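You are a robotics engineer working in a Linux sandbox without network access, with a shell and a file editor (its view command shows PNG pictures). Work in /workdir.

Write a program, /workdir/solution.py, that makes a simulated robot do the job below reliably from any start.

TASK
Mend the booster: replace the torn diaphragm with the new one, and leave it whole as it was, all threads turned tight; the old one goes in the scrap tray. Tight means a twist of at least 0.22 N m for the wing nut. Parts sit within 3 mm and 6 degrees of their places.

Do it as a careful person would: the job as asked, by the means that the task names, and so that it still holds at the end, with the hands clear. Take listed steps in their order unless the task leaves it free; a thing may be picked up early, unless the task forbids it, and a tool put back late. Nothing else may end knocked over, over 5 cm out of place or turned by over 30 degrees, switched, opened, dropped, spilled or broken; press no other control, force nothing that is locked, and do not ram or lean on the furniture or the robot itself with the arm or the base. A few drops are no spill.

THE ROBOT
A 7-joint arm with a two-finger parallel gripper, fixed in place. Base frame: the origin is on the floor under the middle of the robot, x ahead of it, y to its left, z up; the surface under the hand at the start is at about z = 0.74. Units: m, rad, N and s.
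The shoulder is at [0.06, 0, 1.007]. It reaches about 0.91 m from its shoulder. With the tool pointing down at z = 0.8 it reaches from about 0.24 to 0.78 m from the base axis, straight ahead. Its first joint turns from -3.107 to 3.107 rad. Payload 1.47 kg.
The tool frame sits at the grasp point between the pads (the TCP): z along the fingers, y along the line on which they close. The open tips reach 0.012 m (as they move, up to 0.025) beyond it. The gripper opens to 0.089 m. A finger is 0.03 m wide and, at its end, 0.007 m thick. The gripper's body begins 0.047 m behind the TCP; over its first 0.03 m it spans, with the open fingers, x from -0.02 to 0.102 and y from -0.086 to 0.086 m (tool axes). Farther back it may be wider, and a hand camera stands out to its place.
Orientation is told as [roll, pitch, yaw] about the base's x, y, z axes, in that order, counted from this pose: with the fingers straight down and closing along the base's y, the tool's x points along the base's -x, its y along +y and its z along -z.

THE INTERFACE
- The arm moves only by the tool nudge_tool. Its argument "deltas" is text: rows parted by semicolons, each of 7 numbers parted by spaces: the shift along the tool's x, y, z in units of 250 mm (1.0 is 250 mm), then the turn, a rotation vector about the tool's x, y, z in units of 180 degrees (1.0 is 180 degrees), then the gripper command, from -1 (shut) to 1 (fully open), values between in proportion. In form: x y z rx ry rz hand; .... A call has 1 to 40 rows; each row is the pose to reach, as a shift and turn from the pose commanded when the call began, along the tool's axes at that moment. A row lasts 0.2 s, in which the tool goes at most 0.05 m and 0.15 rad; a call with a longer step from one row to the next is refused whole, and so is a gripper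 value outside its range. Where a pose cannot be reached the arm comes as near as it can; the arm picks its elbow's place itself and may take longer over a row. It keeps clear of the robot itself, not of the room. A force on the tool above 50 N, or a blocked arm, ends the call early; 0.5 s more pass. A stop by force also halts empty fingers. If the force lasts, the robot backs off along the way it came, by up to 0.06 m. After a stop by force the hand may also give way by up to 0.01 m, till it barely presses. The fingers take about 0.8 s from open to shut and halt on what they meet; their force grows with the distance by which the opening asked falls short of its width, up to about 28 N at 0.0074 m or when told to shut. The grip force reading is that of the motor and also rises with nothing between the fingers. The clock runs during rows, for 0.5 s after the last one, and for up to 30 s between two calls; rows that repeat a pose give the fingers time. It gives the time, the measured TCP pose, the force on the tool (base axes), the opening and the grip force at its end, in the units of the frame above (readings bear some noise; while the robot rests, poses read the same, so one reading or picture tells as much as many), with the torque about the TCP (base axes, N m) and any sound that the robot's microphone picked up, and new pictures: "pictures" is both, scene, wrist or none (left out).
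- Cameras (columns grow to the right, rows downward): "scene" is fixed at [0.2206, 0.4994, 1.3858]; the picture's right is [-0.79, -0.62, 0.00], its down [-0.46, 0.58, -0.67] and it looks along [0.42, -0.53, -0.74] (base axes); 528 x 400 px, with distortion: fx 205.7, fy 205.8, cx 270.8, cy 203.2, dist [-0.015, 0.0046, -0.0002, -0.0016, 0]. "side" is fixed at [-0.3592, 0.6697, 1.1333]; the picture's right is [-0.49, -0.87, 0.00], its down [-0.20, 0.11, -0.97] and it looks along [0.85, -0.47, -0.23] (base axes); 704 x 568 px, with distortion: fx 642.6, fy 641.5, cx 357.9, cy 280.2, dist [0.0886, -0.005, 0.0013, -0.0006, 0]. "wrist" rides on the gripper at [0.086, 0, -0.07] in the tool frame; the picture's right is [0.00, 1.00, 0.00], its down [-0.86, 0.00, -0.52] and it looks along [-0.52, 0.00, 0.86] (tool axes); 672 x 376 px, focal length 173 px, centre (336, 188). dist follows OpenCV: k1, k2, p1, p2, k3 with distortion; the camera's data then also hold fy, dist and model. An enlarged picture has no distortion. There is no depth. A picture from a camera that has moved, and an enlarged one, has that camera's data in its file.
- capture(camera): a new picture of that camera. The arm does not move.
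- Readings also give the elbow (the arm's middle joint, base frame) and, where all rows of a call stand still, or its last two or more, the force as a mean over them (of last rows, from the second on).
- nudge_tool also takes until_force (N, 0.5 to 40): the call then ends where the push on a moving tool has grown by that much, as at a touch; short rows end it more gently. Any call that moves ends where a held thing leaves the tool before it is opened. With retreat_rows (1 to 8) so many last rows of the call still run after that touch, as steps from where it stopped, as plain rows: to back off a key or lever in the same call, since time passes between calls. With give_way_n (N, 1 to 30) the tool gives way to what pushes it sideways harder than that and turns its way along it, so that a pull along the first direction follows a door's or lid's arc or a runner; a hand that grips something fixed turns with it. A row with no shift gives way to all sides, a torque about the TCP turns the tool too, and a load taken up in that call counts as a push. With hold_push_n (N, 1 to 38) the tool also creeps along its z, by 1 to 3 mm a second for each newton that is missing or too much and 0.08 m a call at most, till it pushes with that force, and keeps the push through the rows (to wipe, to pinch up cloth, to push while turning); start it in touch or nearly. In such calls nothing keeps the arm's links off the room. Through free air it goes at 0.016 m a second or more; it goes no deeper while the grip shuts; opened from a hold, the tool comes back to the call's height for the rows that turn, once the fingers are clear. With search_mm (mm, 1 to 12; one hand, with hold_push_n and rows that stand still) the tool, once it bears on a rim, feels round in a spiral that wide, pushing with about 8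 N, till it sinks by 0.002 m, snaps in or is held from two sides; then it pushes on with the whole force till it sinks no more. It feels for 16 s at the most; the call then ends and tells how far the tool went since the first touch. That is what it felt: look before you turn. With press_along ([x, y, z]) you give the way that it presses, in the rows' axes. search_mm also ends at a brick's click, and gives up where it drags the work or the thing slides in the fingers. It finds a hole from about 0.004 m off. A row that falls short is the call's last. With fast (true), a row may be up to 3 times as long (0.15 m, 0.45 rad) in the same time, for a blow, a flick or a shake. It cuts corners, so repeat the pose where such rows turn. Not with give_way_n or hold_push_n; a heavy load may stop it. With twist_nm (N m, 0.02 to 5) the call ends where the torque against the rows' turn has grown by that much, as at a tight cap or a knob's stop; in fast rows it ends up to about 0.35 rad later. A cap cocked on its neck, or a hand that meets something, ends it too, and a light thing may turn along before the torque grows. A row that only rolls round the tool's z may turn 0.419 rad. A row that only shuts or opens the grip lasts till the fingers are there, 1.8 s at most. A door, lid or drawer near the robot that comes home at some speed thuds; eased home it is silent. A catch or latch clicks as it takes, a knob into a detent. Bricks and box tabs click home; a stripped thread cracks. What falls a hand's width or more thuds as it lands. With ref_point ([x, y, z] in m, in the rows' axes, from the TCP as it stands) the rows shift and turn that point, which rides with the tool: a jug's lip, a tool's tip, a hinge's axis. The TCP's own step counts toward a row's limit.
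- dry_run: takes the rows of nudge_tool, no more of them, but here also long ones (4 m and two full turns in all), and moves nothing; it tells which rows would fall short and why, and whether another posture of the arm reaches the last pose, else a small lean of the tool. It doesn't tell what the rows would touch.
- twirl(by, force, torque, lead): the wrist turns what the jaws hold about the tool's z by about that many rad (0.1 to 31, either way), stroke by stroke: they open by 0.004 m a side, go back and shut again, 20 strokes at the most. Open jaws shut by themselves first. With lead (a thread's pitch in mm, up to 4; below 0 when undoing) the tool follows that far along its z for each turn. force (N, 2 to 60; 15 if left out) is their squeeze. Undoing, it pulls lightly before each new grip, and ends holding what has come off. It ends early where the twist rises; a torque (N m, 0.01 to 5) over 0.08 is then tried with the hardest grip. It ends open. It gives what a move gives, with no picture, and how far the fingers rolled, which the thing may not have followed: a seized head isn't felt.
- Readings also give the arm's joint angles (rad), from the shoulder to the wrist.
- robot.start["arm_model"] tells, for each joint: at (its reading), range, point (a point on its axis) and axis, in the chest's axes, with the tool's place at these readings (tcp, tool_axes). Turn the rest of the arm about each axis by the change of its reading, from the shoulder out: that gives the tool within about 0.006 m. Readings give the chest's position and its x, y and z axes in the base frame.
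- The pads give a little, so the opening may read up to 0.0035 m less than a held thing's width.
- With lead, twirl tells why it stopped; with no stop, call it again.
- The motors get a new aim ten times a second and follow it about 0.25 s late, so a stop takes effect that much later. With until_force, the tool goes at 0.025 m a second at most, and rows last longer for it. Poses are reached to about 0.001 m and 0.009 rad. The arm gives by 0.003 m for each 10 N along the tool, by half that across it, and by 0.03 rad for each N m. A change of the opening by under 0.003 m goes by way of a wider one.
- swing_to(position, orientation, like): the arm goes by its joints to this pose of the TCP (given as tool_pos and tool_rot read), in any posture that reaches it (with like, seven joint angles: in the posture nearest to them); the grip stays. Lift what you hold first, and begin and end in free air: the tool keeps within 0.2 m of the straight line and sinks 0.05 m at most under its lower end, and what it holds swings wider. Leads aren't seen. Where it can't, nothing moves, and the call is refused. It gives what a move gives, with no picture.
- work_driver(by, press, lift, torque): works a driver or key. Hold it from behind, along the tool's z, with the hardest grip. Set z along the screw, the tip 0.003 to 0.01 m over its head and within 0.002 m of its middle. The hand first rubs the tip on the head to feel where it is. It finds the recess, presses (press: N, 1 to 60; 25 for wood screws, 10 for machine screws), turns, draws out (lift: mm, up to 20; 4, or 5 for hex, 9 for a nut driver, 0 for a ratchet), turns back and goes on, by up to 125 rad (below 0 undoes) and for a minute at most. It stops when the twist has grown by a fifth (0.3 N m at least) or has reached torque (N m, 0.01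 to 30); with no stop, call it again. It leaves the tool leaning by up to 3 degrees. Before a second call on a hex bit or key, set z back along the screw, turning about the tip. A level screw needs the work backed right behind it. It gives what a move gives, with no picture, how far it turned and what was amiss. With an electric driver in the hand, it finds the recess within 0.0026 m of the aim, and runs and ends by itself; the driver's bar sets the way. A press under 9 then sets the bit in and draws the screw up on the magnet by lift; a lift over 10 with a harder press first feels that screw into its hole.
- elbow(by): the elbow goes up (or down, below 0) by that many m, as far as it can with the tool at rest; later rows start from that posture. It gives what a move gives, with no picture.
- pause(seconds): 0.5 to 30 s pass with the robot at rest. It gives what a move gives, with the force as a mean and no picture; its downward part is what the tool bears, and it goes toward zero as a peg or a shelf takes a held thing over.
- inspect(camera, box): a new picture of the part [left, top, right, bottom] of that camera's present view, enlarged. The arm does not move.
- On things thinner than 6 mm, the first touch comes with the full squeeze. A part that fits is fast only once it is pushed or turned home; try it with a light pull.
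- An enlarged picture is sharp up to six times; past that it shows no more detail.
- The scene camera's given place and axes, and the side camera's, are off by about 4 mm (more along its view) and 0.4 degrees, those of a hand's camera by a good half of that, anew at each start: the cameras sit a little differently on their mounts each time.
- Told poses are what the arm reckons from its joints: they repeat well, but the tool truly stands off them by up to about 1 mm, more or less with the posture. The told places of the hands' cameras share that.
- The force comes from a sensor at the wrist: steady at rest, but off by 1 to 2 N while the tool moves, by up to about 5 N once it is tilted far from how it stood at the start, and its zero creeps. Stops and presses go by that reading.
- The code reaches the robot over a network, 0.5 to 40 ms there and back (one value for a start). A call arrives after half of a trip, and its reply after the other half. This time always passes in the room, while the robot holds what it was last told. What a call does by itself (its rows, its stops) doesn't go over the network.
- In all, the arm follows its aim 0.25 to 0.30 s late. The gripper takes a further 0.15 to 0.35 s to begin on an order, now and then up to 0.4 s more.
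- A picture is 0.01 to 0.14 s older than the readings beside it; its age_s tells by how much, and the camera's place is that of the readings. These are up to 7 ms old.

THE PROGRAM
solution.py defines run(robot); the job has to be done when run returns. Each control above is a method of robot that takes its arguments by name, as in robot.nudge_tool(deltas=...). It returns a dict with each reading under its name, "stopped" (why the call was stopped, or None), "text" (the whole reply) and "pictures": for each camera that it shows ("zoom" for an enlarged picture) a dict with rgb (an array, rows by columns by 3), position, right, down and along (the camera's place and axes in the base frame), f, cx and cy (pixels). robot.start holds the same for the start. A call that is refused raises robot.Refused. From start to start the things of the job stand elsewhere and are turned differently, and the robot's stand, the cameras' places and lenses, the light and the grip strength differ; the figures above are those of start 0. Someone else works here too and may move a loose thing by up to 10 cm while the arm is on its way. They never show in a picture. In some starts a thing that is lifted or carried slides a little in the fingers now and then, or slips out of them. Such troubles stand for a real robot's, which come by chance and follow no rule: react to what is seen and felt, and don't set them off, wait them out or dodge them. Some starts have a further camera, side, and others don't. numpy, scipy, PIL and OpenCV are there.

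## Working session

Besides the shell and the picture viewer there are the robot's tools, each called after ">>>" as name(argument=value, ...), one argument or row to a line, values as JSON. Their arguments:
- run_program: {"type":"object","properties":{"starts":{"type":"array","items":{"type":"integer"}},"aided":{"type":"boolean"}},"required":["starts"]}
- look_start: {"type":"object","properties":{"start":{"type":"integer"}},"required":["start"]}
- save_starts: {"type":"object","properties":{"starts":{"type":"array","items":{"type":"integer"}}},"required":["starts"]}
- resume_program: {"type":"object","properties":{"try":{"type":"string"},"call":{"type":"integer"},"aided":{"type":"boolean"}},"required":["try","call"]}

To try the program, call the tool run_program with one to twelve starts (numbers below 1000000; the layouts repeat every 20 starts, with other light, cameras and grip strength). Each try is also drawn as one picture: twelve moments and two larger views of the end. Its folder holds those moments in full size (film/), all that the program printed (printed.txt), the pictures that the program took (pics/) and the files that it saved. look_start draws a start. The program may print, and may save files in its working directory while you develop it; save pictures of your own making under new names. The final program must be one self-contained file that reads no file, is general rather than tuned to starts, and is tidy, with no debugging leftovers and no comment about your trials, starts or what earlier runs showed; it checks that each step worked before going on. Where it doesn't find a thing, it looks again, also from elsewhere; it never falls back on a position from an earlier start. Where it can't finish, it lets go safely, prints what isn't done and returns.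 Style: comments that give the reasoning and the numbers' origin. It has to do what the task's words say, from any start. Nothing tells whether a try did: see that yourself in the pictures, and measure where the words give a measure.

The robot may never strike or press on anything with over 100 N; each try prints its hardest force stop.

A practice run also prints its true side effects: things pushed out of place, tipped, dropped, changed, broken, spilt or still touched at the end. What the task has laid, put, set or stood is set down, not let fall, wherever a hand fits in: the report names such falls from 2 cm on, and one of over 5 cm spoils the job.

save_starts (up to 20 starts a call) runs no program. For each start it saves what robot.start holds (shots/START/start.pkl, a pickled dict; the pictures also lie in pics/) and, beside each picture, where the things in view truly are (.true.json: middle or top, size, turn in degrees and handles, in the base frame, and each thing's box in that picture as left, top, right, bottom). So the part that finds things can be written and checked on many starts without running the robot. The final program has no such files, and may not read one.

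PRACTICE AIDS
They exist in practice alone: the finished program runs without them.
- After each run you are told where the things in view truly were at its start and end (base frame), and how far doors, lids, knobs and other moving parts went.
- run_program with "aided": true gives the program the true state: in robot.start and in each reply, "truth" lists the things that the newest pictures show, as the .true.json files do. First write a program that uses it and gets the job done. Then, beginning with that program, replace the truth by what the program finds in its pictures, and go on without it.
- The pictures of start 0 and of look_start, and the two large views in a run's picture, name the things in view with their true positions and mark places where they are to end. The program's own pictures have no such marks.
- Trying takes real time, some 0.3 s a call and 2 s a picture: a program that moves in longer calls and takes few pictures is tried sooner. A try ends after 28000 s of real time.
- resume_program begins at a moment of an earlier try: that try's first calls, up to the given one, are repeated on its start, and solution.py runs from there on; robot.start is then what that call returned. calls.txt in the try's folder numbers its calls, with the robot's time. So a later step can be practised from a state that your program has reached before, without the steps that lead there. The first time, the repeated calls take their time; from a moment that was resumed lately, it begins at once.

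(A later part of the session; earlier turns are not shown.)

```bash
cd /workdir; grep -v "locate" runs/028_start7/log.txt | sed -n '/#### DROP second/,$p' | head -120 | cut -c1-210
```

```text
 346.8 c155     #### DROP second wing nut from (41.6 -21.2 210.3 y-36.9 t0.2)
 346.8 c155 >> Could not take off the second wing nut: practice drop
 346.8 c155 let_go 
 349.4 c157 take_off second wing nut
 349.4 c157   find second wing nut
 352.6 c160     recognise second wing nut (41.6 -21.1 0.0 y45.1 t0.0)   ->  (67.8 -27.0 11.3 y-79.7 t116.0) mid[ 58. -29.   7.] q0.00 truth [-60. -99.  11.] t0 [125.  58.   7.] t117
 372.6 c164     recognise second wing nut (36.0 0.0 146.0 y0.0 t0.0)   ->  (42.2 -16.2 157.7 y136.8 t114.9) mid[ 42.  -7. 153.] q0.30 truth [-60. -99.  11.] t0 [125.  58.   7.] t117
 377.2 c166     recognise second wing nut (36.0 0.0 154.0 y0.0 t0.0)   ->  (40.5 3.9 152.0 y-15.1 t51.8) mid[ 32.   3. 159.] q0.00 truth [-60. -99.  11.] t0 [125.  58.   7.] t117
 389.1 c168     patches v29 [(4, [156.0, -261.0]), (3, [131.0, 55.0])]
 409.2 c173     recognise second wing nut (156.0 -261.0 0.0 y45.1 t0.0)   ->  (126.5 -253.4 12.0 y141.6 t101.6) mid[ 135. -247.   10.] q0.33 truth [-60. -99.  11.] t0 [125.  58.   7.] t117
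 418.7 c177     recognise second wing nut (130.5 55.5 0.0 y45.1 t0.0)   ->  (124.8 48.7 12.5 y-179.1 t112.2) mid[125.  59.   8.] q0.63 truth [-60. -99.  11.] t0 [125.  58.   7.] t117
 418.7 c177   pick_up_fallen second wing nut
 426.3 c181     settle (124.8 48.3 57.8 y-89.4 t0.0) ->  (124.7 47.7 57.6 y-89.3 t0.1) F[-0.1 -0.3 -0.4] Tz-0.01 w48.0 j7 0.11 el -0.07
 428.0 c182     glide 0.7678 -> True (124.7 48.1 27.5 y-89.3 t0.0) F[ 0.2 -0.3 -0.3] Tz0.00 w48.0 j7 0.16 el -0.08
 430.6 c184     glide 0.7778 -> True (125.4 48.1 38.4 y-89.3 t0.1) F[ 0.2 -0.7 -0.3] Tz0.00 w36.0 j7 0.15 el -0.08
 432.2 c185   turn_over second wing nut
 440.9 c189     settle (60.0 -120.0 49.1 y0.0 t10.0) ->  (60.5 -119.9 48.7 y-0.2 t9.9) F[-0.1 -0.7 -0.6] Tz-0.02 w36.0 j7 -1.97 el -0.00
 443.2 c190     touch_down 0.7690 -> False (60.6 -119.7 27.9 y-0.2 t9.9) F[ 0.1 -0.7 -0.4] Tz-0.02 w36.0 j7 -1.94 el -0.02
 447.8 c193   find second wing nut
 455.6 c196     elbow 0.22 -> 0.04 tool moved [-0.14  0.   -0.4   2.   -0.    1.  ]
 460.7 c200     recognise second wing nut (56.1 -119.5 0.0 y45.1 t0.0)   ->  (58.4 -121.7 8.2 y-106.4 t91.2) mid[  48. -122.    8.] q0.69 truth [-60. -99.  11.] t0 [  48. -122.    7.] t90
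 460.7 c200   pick_up_fallen second wing nut
 469.9 c205     settle (37.4 -122.5 56.3 y2.0 t0.0) ->  (37.0 -122.9 56.8 y1.9 t0.0) F[ 0.2 -0.5 -0.3] Tz0.00 w46.8 j7 -1.58 el -0.00
 471.9 c206     glide 0.7662 -> True (37.0 -122.5 26.4 y1.9 t0.0) F[ 0.  -0.6 -0.1] Tz0.00 w46.8 j7 -1.59 el 0.00
 474.6 c208 >> Could not take off the second wing nut: the part slipped out of the fingers
 474.6 c208 let_go 
 478.0 c210 take_off second wing nut
 478.0 c210   find second wing nut
 484.2 c214     recognise second wing nut (58.3 -124.2 0.0 y45.1 t0.0)   ->  (71.7 -118.1 7.9 y-11.7 t92.0) mid[  73. -129.    8.] q0.00 truth [-60. -99.  11.] t0 [  90. -119.    7.] t90
 486.8 c216     patches v39 [(120, [141.0, -237.0]), (3, [85.0, -115.0]), (18, [-99.0, 228.0])]
 494.7 c220     recognise second wing nut (85.5 -115.5 0.0 y45.1 t0.0)   ->  (79.4 -116.2 8.1 y91.8 t91.3) mid[  90. -119.    8.] q0.73 truth [-60. -99.  11.] t0 [  90. -119.    7.] t90
 494.7 c220   pick_up_fallen second wing nut
 504.7 c224     settle (99.5 -122.3 56.1 y163.1 t0.0) ->  (99.8 -122.7 56.6 y163.2 t0.0) F[ 0.  -0.8 -0.1] Tz0.00 w47.1 j7 1.68 el 0.00
 506.5 c225     glide 0.7661 -> True (99.6 -122.4 25.7 y163.2 t0.0) F[-0.5 -0.7  0. ] Tz0.00 w47.1 j7 1.75 el -0.01
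 509.2 c227     glide 0.7761 -> True (99.5 -122.9 35.8 y163.2 t0.0) F[-0.2 -0.6 -0.4] Tz-0.01 w35.1 j7 1.72 el -0.00
 510.9 c228   turn_over second wing nut
 523.0 c233     settle (20.0 -120.0 51.0 y-30.0 t72.0) ->  (19.8 -120.5 51.2 y-30.2 t72.2) F[-1.2 -0.4 -0.1] Tz-0.16 w35.1 j7 -2.84 el -0.21
 525.4 c234     touch_down 0.7710 -> False (19.5 -120.5 30.0 y-30.2 t72.2) F[-1.  -0.4 -0.3] Tz-0.14 w35.1 j7 -2.88 el -0.23
 531.5 c237   find second wing nut
 534.8 c239   best_grasp second wing nut ->  None
 534.8 c239   drag_out second wing nut
 547.4 c244     touch_down 0.7885 -> True (9.0 -124.1 46.4 y-149.8 t0.1) F[ 0.2 -0.7  0.1] Tz0.00 w0.0 j7 1.13 el 0.00
 555.6 c245     slide  ->  (33.2 -141.7 27.6 y-149.8 t0.1) F[-0.4 -1.5  3.1] Tz0.01 w0.0 j7 1.06 el 0.00
 557.2 c246   find second wing nut
 568.3 c252     recognise second wing nut (34.2 -132.2 0.0 y45.1 t0.0)   ->  (12.5 -116.1 8.9 y70.3 t89.5) mid[  21. -123.    9.] q0.70 truth [-60. -99.  11.] t0 [  21. -123.    7.] t90
 568.3 c252   pick_up_fallen second wing nut
 579.6 c257     settle (29.0 -129.0 57.2 y142.1 t0.0) ->  (29.4 -128.7 56.6 y141.8 t0.2) F[ 0.3 -0.7  0.1] Tz0.00 w47.1 j7 2.20 el 0.02
 581.6 c258     glide 0.7672 -> True (29.3 -128.6 25.5 y141.8 t0.2) F[ 0.1 -0.8 -0.2] Tz0.00 w47.1 j7 2.34 el -0.01
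 584.3 c260     glide 0.7772 -> True (29.2 -129.0 35.7 y141.8 t0.2) F[ 0.1 -0.9 -0.3] Tz0.00 w35.1 j7 2.29 el 0.00
 585.9 c261   turn_over second wing nut
 595.4 c264       !! ['heard: thud', 'stopped in row 10: the held thing left the tool; the commanded pose is now the measured one']
 595.4 c264 >> Could not take off the second wing nut: the part slipped out of the fingers
 595.4 c264 let_go 
 600.3 c267 take_off second wing nut
 600.3 c267   find second wing nut
 603.5 c270     recognise second wing nut (14.8 -116.5 0.0 y45.1 t0.0)   ->  (3.9 -111.3 0.0 y-0.9 t0.0) mid[   4. -111.   11.] q0.00 truth [-60. -99.  11.] t0 [-115.  -96.    7.] t90
 603.5 c271     patches v48 [(7, [-114.0, -96.0])]
 613.4 c275     recognise second wing nut (-115.5 -94.5 0.0 y45.1 t0.0)   ->  (-109.5 -105.4 7.5 y-132.9 t89.7) mid[-115.  -96.    8.] q0.69 truth [-60. -99.  11.] t0 [-115.  -96.    7.] t90
 613.4 c275   pick_up_fallen second wing nut
 621.4 c279     settle (-119.9 -87.1 55.8 y-60.4 t0.0) ->  (-119.6 -86.9 55.8 y-60.5 t0.3) F[-0.2 -0.8 -0.1] Tz0.00 w47.1 j7 -0.04 el -0.01
 623.4 c280     glide 0.7658 -> True (-119.7 -87.1 25.4 y-60.5 t0.3) F[ 0.  -0.9 -0.2] Tz0.00 w47.1 j7 -0.02 el -0.02
 625.9 c282     glide 0.7758 -> True (-119.8 -87.0 35.2 y-60.4 t0.2) F[ 0.  -0.7 -0.2] Tz-0.01 w35.7 j7 -0.04 el -0.01
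 627.5 c283   turn_over second wing nut
 636.8 c287     settle (20.0 -120.0 51.0 y-30.0 t72.0) ->  (19.9 -119.3 50.6 y-30.0 t71.8) F[-1.1 -0.6 -0.5] Tz-0.16 w35.7 j7 -2.81 el -0.22
 639.2 c288     touch_down 0.7710 -> False (20.1 -119.5 29.9 y-30.1 t71.8) F[-1.  -0.7 -0.5] Tz-0.15 w35.7 j7 -2.85 el -0.23
 645.1 c291   find second wing nut
 648.3 c293   best_grasp second wing nut ->  None
 648.3 c293   drag_out second wing nut
 660.9 c298     touch_down 0.7885 -> True (9.6 -122.6 46.5 y-149.9 t0.4) F[-0.3 -0.8  0.5] Tz0.00 w0.0 j7 1.15 el 0.00
 669.1 c299     slide  ->  (33.5 -139.2 28.4 y-149.7 t0.2) F[-3.8  0.8  8.6] Tz0.01 w0.0 j7 1.08 el -0.00
 670.7 c300   find second wing nut
 682.9 c307     recognise second wing nut (35.1 -131.3 0.0 y45.1 t0.0)   ->  (14.4 -116.7 7.7 y74.7 t89.9) mid[  23. -123.    8.] q0.68 truth [-60. -99.  11.] t0 [  22. -123.    7.] t90
 682.9 c307   pick_up_fallen second wing nut
 693.2 c311     settle (31.8 -128.4 56.0 y145.9 t0.0) ->  (31.3 -128.6 56.3 y145.9 t0.2) F[-0.4 -0.7 -0.3] Tz0.00 w46.8 j7 2.12 el 0.02
 695.0 c312     glide 0.7659 -> True (31.3 -128.1 25.7 y145.9 t0.1) F[-0.2 -0.9 -0.3] Tz0.00 w46.8 j7 2.25 el -0.01
 697.8 c314     glide 0.7759 -> True (31.2 -128.3 35.6 y145.9 t0.1) F[ 0.1 -0.6 -0.4] Tz-0.01 w35.7 j7 2.20 el -0.00
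 699.6 c315   turn_over second wing nut
 710.7 c319     settle (20.0 -120.0 51.0 y-30.0 t72.0) ->  (19.3 -119.9 50.6 y-30.1 t72.0) F[-1.3 -0.5 -0.4] Tz-0.18 w35.7 j7 -2.84 el -0.21
 713.1 c320     touch_down 0.7710 -> False (19.4 -119.6 30.0 y-30.3 t72.1) F[-1.  -0.6 -0.4] Tz-0.14 w35.7 j7 -2.88 el -0.23
 719.3 c323   find second wing nut
 722.5 c325   best_grasp second wing nut ->  None
 722.5 c325   drag_out second wing nut
 735.0 c330     touch_down 0.7885 -> True (7.9 -122.8 46.2 y-150.1 t0.0) F[-0.1 -0.5  0.2] Tz0.00 w0.0 j7 1.14 el 0.00
 743.2 c331     slide  ->  (32.0 -139.7 28.0 y-150.0 t0.1) F[-2.4 -1.1  5.7] Tz0.03 w0.0 j7 1.08 el -0.00
 744.8 c332   find second wing nut
 756.1 c338     recognise second wing nut (33.6 -131.3 0.0 y45.1 t0.0)   ->  (13.6 -115.1 8.3 y68.3 t89.6) mid[  22. -122.    8.] q0.70 truth [-60. -99.  11.] t0 [  22. -122.    7.] t90
 756.1 c338   pick_up_fallen second wing nut
 768.5 c344     settle (29.7 -128.6 56.7 y140.1 t0.0) ->  (30.0 -129.2 55.9 y140.1 t0.2) F[ 0.  -0.6  0.1] Tz-0.01 w47.1 j7 2.22 el 0.02
 770.3 c345     glide 0.7666 -> True (29.7 -128.8 26.9 y140.1 t0.1) F[ 0.  -0.7  0. ] Tz0.01 w47.1 j7 2.35 el -0.01
 773.0 c347     glide 0.7766 -> True (29.9 -129.1 36.9 y140.1 t0.1) F[ 0.  -0.5 -0.1] Tz0.00 w35.1 j7 2.30 el 0.00
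 774.9 c348   turn_over second wing nut
 786.0 c352         !! ['heard: thud', 'stopped in row 6: the held thing left the tool; the commanded pose is now the measured one']
 786.0 c352 >> Could not take off the second wing nut: the part slipped out of the fingers
 786.0 c352 let_go 
 792.0 c355 take_off second wing nut
 792.0 c355   find second wing nut
 795.2 c358     recognise second wing nut (10.5 -113.0 0.0 y45.1 t0.0)   ->  (18.1 -87.6 7.9 y-6.5 t92.0) mid[ 14. -97.   8.] q0.00 truth [-60. -99.  11.] t0 [ 16. -92.  11.] t0
 795.2 c359     patches v61 [(2, [18.0, -93.0])]
 805.2 c361     recognise second wing nut (18.0 -93.0 0.0 y45.1 t0.0)   ->  (16.3 -92.6 0.0 y28.1 t0.0) mid[ 16. -93.  11.] q0.74 truth [-60. -99.  11.] t0 [ 16. -92.  11.] t0
 805.2 c361   best_grasp second wing nut ->  None
 805.2 c361   drag_out second wing nut
 815.9 c365     touch_down 0.7885 -> True (7.3 -97.6 46.2 y-29.9 t0.1) F[-0.6 -0.6  0.5] Tz-0.01 w0.0 j7 -0.95 el -0.00
 824.0 c366     slide  ->  (4.9 -127.5 26.2 y-29.9 t0.0) F[ 0.  -0.8 -0.4] Tz0.00 w0.0 j7 -0.93 el -0.00
 825.8 c367   find second wing nut
 834.6 c372     recognise second wing nut (13.8 -122.5 0.0 y45.1 t0.0)   ->  (20.8 -98.6 8.1 y11.0 t90.9) mid[  19. -109.    8.] q0.68 truth [-60. -99.  11.] t0 [  19. -109.    7.] t90
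 834.6 c372   pick_up_fallen second wing nut
 834.6 c372   drag_out second wing nut
 848.1 c376     touch_down 0.7828 -> False (27.7 -117.2 31.5 y-149.9 t0.3) F[-0.1 -0.5 -0.1] Tz0.00 w0.0 j7 1.12 el -0.01
 849.9 c377   find second wing nut
 861.4 c382     recognise second wing nut (19.7 -113.0 0.0 y45.1 t0.0)   ->  (22.8 -97.1 8.1 y-26.2 t90.9) mid[  21. -108.    8.] q0.73 truth [-60. -99.  11.] t0 [  22. -108.    7.] t90
 861.4 c382   pick_up_fallen second wing nut
 861.4 c382   drag_out second wing nut
 874.6 c386     touch_down 0.7827 -> False (30.0 -115.9 31.0 y-150.0 t0.1) F[ 0.  -0.3 -0.1] Tz-0.01 w0.0 j7 1.12 el -0.01
 876.4 c387   find second wing nut
 887.9 c392     recognise second wing nut (21.7 -111.5 0.0 y45.1 t0.0)   ->  (22.5 -96.6 8.8 y-25.4 t91.0) mid[  21. -107.    9.] q0.73 truth [-60. -99.  11.] t0 [  22. -108.    7.] t90
 887.9 c392   pick_up_fallen second wing nut
 887.9 c392   drag_out second wing nut
 901.3 c396     touch_down 0.7834 -> False (29.4 -115.2 31.2 y-150.3 t0.2) F[-0.3 -0.6 -0.5] Tz0.00 w0.0 j7 1.12 el -0.01
 903.1 c397   find second wing nut
 914.5 c402     recognise second wing nut (21.5 -111.1 0.0 y45.1 t0.0)   ->  (22.4 -96.6 7.8 y-24.9 t91.1) mid[  21. -107.    8.] q0.74 truth [-60. -99.  11.] t0 [  21. -107.    7.] t90
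```

```bash
cd /workdir; grep -v "locate" runs/028_start1/log.txt | sed -n '/#### DROP clamp/,/#### OK/p' | grep -v "q0.00" | cut -c1-200 | head -50; grep -v "locate" runs/028_start1/log.txt | sed -n '/#### DROP valve/,/#### OK/p' | cut -c1-200 | head -24; grep "recognise" runs/028_start5/log.txt | grep "clamp" | grep -v "q0.00" | cut -c1-170 | sed 's/recognise clamp bar//' | head -20
```

```text
 426.4 c192     #### DROP clamp bar from (23.9 -81.2 209.7 y-0.0 t0.1)
 426.4 c192 >> Could not take off the clamp bar: practice drop
 426.4 c192 let_go 
 428.9 c194 take_off clamp bar
 428.9 c194   find clamp bar
 431.7 c199     patches v32 [(2, [126.0, -291.0]), (3, [197.0, -277.0]), (2, [114.0, -261.0]), (5, [146.0, -257.0]), (1, [177.0, -261.0]), (4, [127.0, -245.0]), (3, [67.0, -221.0]), (6, [136.0, -214.0
 458.6 c203     recognise clamp bar (-13.5 -139.5 0.0 y45.1 t0.0)   ->  (-15.7 -142.0 -6.9 y50.8 t14.6) mid[ -17. -141.   -2.] q0.57 truth [ -17. -139.   11.] t90
 491.5 c209     patches v37 [(10, [-248.0, -215.0]), (19, [66.0, -214.0]), (12, [136.0, -213.0]), (1, [213.0, -225.0]), (1, [231.0, -225.0]), (28, [300.0, -215.0]), (3, [175.0, -209.0]), (1, [201.0, -
 521.7 c216     recognise clamp bar (70.5 -211.5 0.0 y45.1 t0.0)   ->  (34.7 -215.6 10.9 y-0.6 t32.2) mid[  32. -216.   15.] q0.32 truth [ -17. -139.   11.] t90
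 544.4 c220     recognise clamp bar (-18.0 -147.0 0.0 y45.1 t0.0)   ->  (-11.2 -146.8 3.5 y-145.9 t102.3) mid[ -15. -144.    2.] q0.45 truth [ -17. -139.   11.] t90
 551.9 c222     patches v43 [(19, [139.0, -283.0]), (2, [105.0, -264.0]), (2, [177.0, -258.0]), (6, [126.0, -241.0]), (1, [159.0, -243.0]), (8, [61.0, -223.0]), (2, [-36.0, -174.0]), (11, [-5.0, -133.
 573.8 c227     recognise clamp bar (139.5 -283.5 0.0 y45.1 t0.0)   ->  (125.8 -297.8 24.2 y-100.1 t52.3) mid[ 122. -298.   27.] q0.39 truth [ -17. -139.   11.] t90
 596.5 c231     recognise clamp bar (-7.5 -133.5 0.0 y45.1 t0.0)   ->  (-16.7 -141.6 -3.4 y50.4 t14.6) mid[ -17. -141.    1.] q0.58 truth [ -17. -139.   11.] t90
 613.2 c235     recognise clamp bar (60.0 -222.0 0.0 y45.1 t0.0)   ->  (64.1 -215.0 8.3 y2.4 t38.5) mid[  67. -215.   12.] q0.31 truth [ -17. -139.   11.] t90
 621.8 c237     patches v50 [(14, [-21.0, -153.0])]
 626.6 c239     patches v51 [(14, [-247.0, -220.0])]
 648.6 c243     recognise clamp bar (-247.5 -220.5 0.0 y45.1 t0.0)   ->  (-257.7 -222.4 5.5 y-179.6 t76.4) mid[-258. -218.    7.] q0.26 truth [ -17. -139.   11.] t90
 685.5 c249     recognise clamp bar (-298.8 -213.8 0.0 y-0.2 t0.0)   ->  (-306.3 -212.8 -9.4 y-1.1 t20.6) mid[-305. -214.   -5.] q0.36 truth [ -17. -139.   11.] t90
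 696.2 c252     patches v56 [(3, [-27.0, -177.0]), (8, [4.0, -138.0])]
 719.1 c256     recognise clamp bar (3.0 -138.0 0.0 y45.1 t0.0)   ->  (-7.3 -145.9 -5.3 y-137.5 t101.6) mid[ -11. -143.   -6.] q0.82 truth [ -17. -139.   11.] t90
 719.1 c256   pick_up_fallen clamp bar
 729.3 c259     settle (4.8 -119.1 54.7 y-127.8 t0.0) ->  (4.8 -118.8 54.0 y-127.7 t0.1) F[ 0.3  0.2 -0.3] Tz-0.04 w21.6 j7 0.76 el -0.01
 731.0 c260     glide 0.7640 -> True (4.8 -118.3 25.5 y-127.7 t0.1) F[-0.2  0.   2.3] Tz-0.06 w21.6 j7 0.77 el -0.01
 733.6 c262     glide 0.7740 -> True (3.9 -118.6 34.4 y-127.7 t0.1) F[ 0.2  0.1 -0.9] Tz-0.05 w10.0 j7 0.77 el -0.01
 735.4 c263   turn_over clamp bar
 742.3 c266     settle (80.0 -140.0 59.6 y-90.0 t45.0) ->  (80.2 -139.9 59.2 y-89.9 t45.0) F[ 0.6  0.1 -0.7] Tz0.02 w10.0 j7 -0.99 el -0.04
 744.6 c267     touch_down 0.7789 -> False (80.0 -139.0 38.6 y-89.9 t45.0) F[ 0.7  0.2 -0.5] Tz0.04 w10.0 j7 -1.03 el -0.04
 750.3 c271   find clamp bar
 757.4 c276     recognise clamp bar (70.5 -169.0 0.0 y45.1 t0.0)   ->  (60.9 -171.6 10.9 y-92.1 t89.5) mid[  56. -171.   11.] q0.68 truth [  55. -170.   11.] t90
 757.4 c276   pick_up_fallen clamp bar
 766.8 c279     settle (57.1 -141.4 68.7 y-92.2 t0.0) ->  (57.5 -140.8 68.1 y-92.3 t0.0) F[ 0.4  0.3 -0.5] Tz-0.03 w21.9 j7 -0.01 el 0.00
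 768.5 c280     glide 0.7780 -> True (57.3 -140.2 38.8 y-92.2 t0.0) F[ 0.4  0.4 -0.2] Tz-0.04 w21.9 j7 -0.02 el 0.01
 771.0 c282     glide 0.7880 -> True (57.3 -140.5 48.3 y-92.2 t0.1) F[ 0.3  0.2 -1. ] Tz-0.05 w10.0 j7 -0.02 el 0.00
 772.5 c283   turn_over clamp bar
 780.5 c287     settle (40.0 -120.0 50.0 y-105.0 t45.0) ->  (39.4 -119.9 49.7 y-104.9 t44.8) F[ 0.7  0.1 -0.6] Tz0.03 w10.0 j7 -0.93 el -0.02
 782.8 c288     touch_down 0.7694 -> False (40.3 -119.2 30.8 y-104.9 t45.1) F[ 0.9 -0.5  4.1] Tz0.06 w10.0 j7 -0.97 el -0.03
 789.1 c292   find clamp bar
 795.2 c295   best_grasp clamp bar ->  [ 0.    0.   26.98  0.    0.    0.  ] w40 True
 795.2 c295   pick_up clamp bar (-0.3 -614.5 -712.4 y45.1 t0.0) 0.0400
 803.1 c298     settle (17.2 -145.1 43.0 y-106.3 t0.0) ->  (16.9 -144.6 42.8 y-106.4 t0.1) F[ 0.2  0.3 -0.3] Tz-0.04 w40.0 j7 0.35 el 0.00
 804.7 c300     glide 0.7663 -> True (17.0 -144.6 26.7 y-106.4 t0.1) F[ 0.3  0.4 -0.2] Tz-0.04 w40.0 j7 0.35 el 0.00
 806.2 c301     shut_on clamp bar ->  (17.0 -144.6 26.7 y-106.4 t0.2) F[ 0.1  0.3 -0.1] Tz-0.05 w20.0 j7 0.35 el 0.00
 807.1 c302     glide 0.7763 -> True (17.2 -144.9 36.6 y-106.4 t0.1) F[ 0.4  0.1 -0.9] Tz-0.04 w20.0 j7 0.35 el 0.00
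 807.1 c302   park clamp bar
 815.6 c305     set_down (40.0 -140.0 0.0 y-0.0 t0.0)
 815.6 c306       check_hold  ->  [  0.87  -0.38 -26.5   -0.12  -0.59   0.05] truth [0.364, 0.308, 0.898] y134.0 t180
 821.2 c308       touch_down 0.7658 -> True (39.3 -138.3 26.6 y-0.2 t0.2) F[ 0.1  0.3 -0.1] Tz-0.04 w20.0 j7 -1.60 el 0.01
 824.2 c310   find clamp bar
 827.1 c313 #### OK
1001.0 c422     #### DROP valve plate from (-92.1 8.0 208.0 y0.1 t0.2)
1001.0 c422 >> Could not put on the valve plate: practice drop
1001.0 c422 let_go 
1003.5 c424 put_on valve plate
1003.5 c424   find valve plate
1006.2 c427     recognise valve plate (-91.8 8.1 0.0 y45.1 t0.0)   ->  (-72.4 -0.1 26.0 y-71.3 t90.0) mid[-79.   0.  26.] q0.00 truth [-1.  1. 98.] t0
1006.2 c428     patches v92 [(20, [75.0, -265.0]), (2, [72.0, -225.0]), (64, [-114.0, 98.0])]
1015.8 c432     recognise valve plate (-112.5 97.5 0.0 y45.1 t0.0)   ->  (-114.1 97.1 14.8 y28.8 t179.5) mid[-114.   97.    8.] q0.66 truth [-1.  1. 98.] t0
1015.8 c432   pick_up_fallen valve plate
1027.2 c435     settle (-112.6 97.6 59.2 y-162.3 t38.0) ->  (-112.6 97.7 60.1 y-162.1 t37.8) F[0.5 0.6 0. ] Tz0.04 w63.7 j7 1.21 el -0.07
1029.0 c436     glide 0.7685 -> True (-112.7 97.6 29.9 y-162.1 t37.9) F[ 0.5  0.4 -0.1] Tz0.05 w63.7 j7 1.19 el -0.07
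1032.0 c438     glide 0.7785 -> True (-112.9 97.7 40.0 y-162.1 t37.8) F[ 0.6  0.3 -0.4] Tz0.03 w51.6 j7 1.20 el -0.07
1035.4 c440   turn_over valve plate
1044.9 c443     settle (240.0 -140.0 57.5 y180.0 t76.0) ->  (239.9 -139.5 57.3 y-180.0 t76.0) F[0.6 1.8 0.3] Tz-0.28 w51.3 j7 2.75 el 0.13
1047.2 c444     touch_down 0.7768 -> False (239.8 -139.5 36.9 y-179.9 t76.0) F[0.2 1.5 0.4] Tz-0.21 w51.3 j7 2.78 el 0.14
1052.8 c447   find valve plate
1055.5 c450   best_grasp valve plate ->  [  0.     0.    24.27   0.     0.   180.  ] w72 True
1055.5 c450   pick_up valve plate (-0.3 -614.5 -715.1 y-134.9 t0.0) 0.0720
1059.9 c452     settle (242.4 -131.9 44.3 y145.2 t0.0) ->  (242.1 -132.2 43.9 y145.4 t0.2) F[ 0.2  0.5 -0.2] Tz-0.02 w72.1 j7 1.70 el 0.01
1061.5 c454     glide 0.7636 -> True (242.2 -131.7 24.0 y145.4 t0.2) F[ 0.4  0.7 -0.2] Tz-0.03 w72.1 j7 1.69 el 0.01
1063.9 c455     shut_on valve plate ->  (242.2 -131.7 24.2 y145.4 t0.3) F[ 0.3  0.5 -0.2] Tz-0.02 w52.1 j7 1.69 el 0.01
1064.8 c456     glide 0.7736 -> True (242.4 -132.0 34.7 y145.4 t0.3) F[ 0.2  0.6 -0.5] Tz-0.03 w52.1 j7 1.70 el 0.01
1064.8 c456   insert valve plate 158.8000 90.0000
1069.3 c459     check_hold  ->  [ -0.51  -0.24 -23.42  -0.17  -0.45 179.79] truth [0.435, 0.435, 0.837] y-45.0 t0
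 973.6 c302      (148.5 -220.5 0.0 y45.1 t0.0)   ->  (177.7 -218.8 15.2 y-0.0 t4.9) mid[ 178. -219.   20.] q0.44 truth [  68.   45. -729.] t90
 996.0 c307      (63.0 -243.0 0.0 y45.1 t0.0)   ->  (57.1 -262.9 12.3 y-110.2 t98.3) mid[  52. -262.   12.] q0.32 truth [  68.   45. -729.] t90
1025.0 c315      (-252.0 -201.0 0.0 y45.1 t0.0)   ->  (-267.9 -214.6 5.4 y179.9 t92.0) mid[-268. -210.    5.] q0.52 truth [  68.   45. -729.] t90
1054.3 c323      (-259.5 -229.5 0.0 y45.1 t0.0)   ->  (-277.5 -222.3 1.3 y0.0 t11.8) mid[-277. -221.    6.] q0.44 truth [  68.   45. -729.] t90
1106.4 c342      (-267.9 -209.6 0.0 y45.1 t0.0)   ->  (-286.7 -205.3 6.2 y-9.8 t93.5) mid[-287. -210.    6.] q0.35 truth [  68.   45. -729.] t90
1130.6 c348      (-259.5 -238.5 0.0 y45.1 t0.0)   ->  (-261.8 -222.5 6.8 y-153.8 t80.3) mid[-262. -218.    8.] q0.41 truth [  68.   45. -729.] t90
1200.0 c364      (-267.0 -228.0 0.0 y45.1 t0.0)   ->  (-277.6 -219.7 6.7 y-0.0 t6.6) mid[-278. -220.   12.] q0.45 truth [  68.   45. -729.] t90
1225.8 c368      (-114.8 -216.4 0.0 y-89.8 t0.0)   ->  (-108.3 -216.4 -4.3 y178.9 t36.6) mid[-111. -217.   -0.] q0.30 truth [  68.   45. -729.] t90
1260.6 c376      (148.5 -220.5 0.0 y45.1 t0.0)   ->  (177.3 -218.6 14.5 y0.0 t5.5) mid[ 177. -219.   19.] q0.48 truth [  68.   45. -729.] t90
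1286.5 c380      (63.0 -243.0 0.0 y45.1 t0.0)   ->  (56.3 -262.6 11.0 y-111.4 t104.4) mid[  51. -262.   10.] q0.33 truth [  68.   45. -729.] t90
1413.3 c417      (177.9 -219.3 12.2 y45.1 t0.0)   ->  (213.3 -218.9 25.2 y0.5 t13.6) mid[ 214. -219.   30.] q0.47 truth [  68.   45. -729.] t90
1476.3 c429      (225.0 -207.0 0.0 y45.1 t0.0)   ->  (242.2 -213.2 -10.0 y-0.2 t1.9) mid[ 242. -213.   -5.] q0.42 truth [  68.   45. -729.] t90
1514.4 c437      (99.0 -216.0 0.0 y45.1 t0.0)   ->  (131.3 -216.9 3.2 y1.0 t23.2) mid[ 133. -217.    8.] q0.40 truth [  68.   45. -729.] t90
1549.7 c443      (63.0 -243.0 0.0 y45.1 t0.0)   ->  (53.0 -270.3 12.9 y-135.9 t99.9) mid[  48. -269.   12.] q0.30 truth [  68.   45. -729.] t90
1573.7 c449      (-252.0 -201.0 0.0 y45.1 t0.0)   ->  (-267.0 -204.7 17.3 y31.9 t86.1) mid[-267. -210.   18.] q0.34 truth [  68.   45. -729.] t90
1610.5 c459      (-259.5 -229.5 0.0 y45.1 t0.0)   ->  (-271.3 -221.3 -0.3 y-0.1 t3.3) mid[-271. -221.    5.] q0.36 truth [  68.   45. -729.] t90
1627.6 c466      (-170.3 -206.3 0.0 y0.4 t0.0)   ->  (-173.3 -214.9 9.5 y-179.9 t90.0) mid[-173. -210.   10.] q0.53 truth [  68.   45. -729.] t90
1724.3 c496      (-262.5 -232.5 0.0 y45.1 t0.0)   ->  (-265.7 -221.5 9.5 y159.9 t81.9) mid[-266. -217.   10.] q0.38 truth [  68.   45. -729.] t90
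1765.3 c503      (63.0 -243.0 0.0 y45.1 t0.0)   ->  (52.1 -265.1 4.4 y-122.2 t98.4) mid[  47. -264.    4.] q0.38 truth [  68.   45. -729.] t90
1787.2 c507      (-176.4 -209.7 0.0 y-90.1 t0.0)   ->  (-176.7 -214.9 13.3 y-179.1 t88.4) mid[-177. -210.   13.] q0.45 truth [  68.   45. -729.] t90
```

```bash
cd /workdir && ls && wc -l src/*.py
```

```text
dev
pics
runs
shots
solution.py
src
start0
v
  221 src/a_geometry.py
  100 src/b_models.py
  226 src/c_vision.py
  161 src/d_arm.py
  513 src/e_bench.py
  600 src/f_job.py
 1821 total
```

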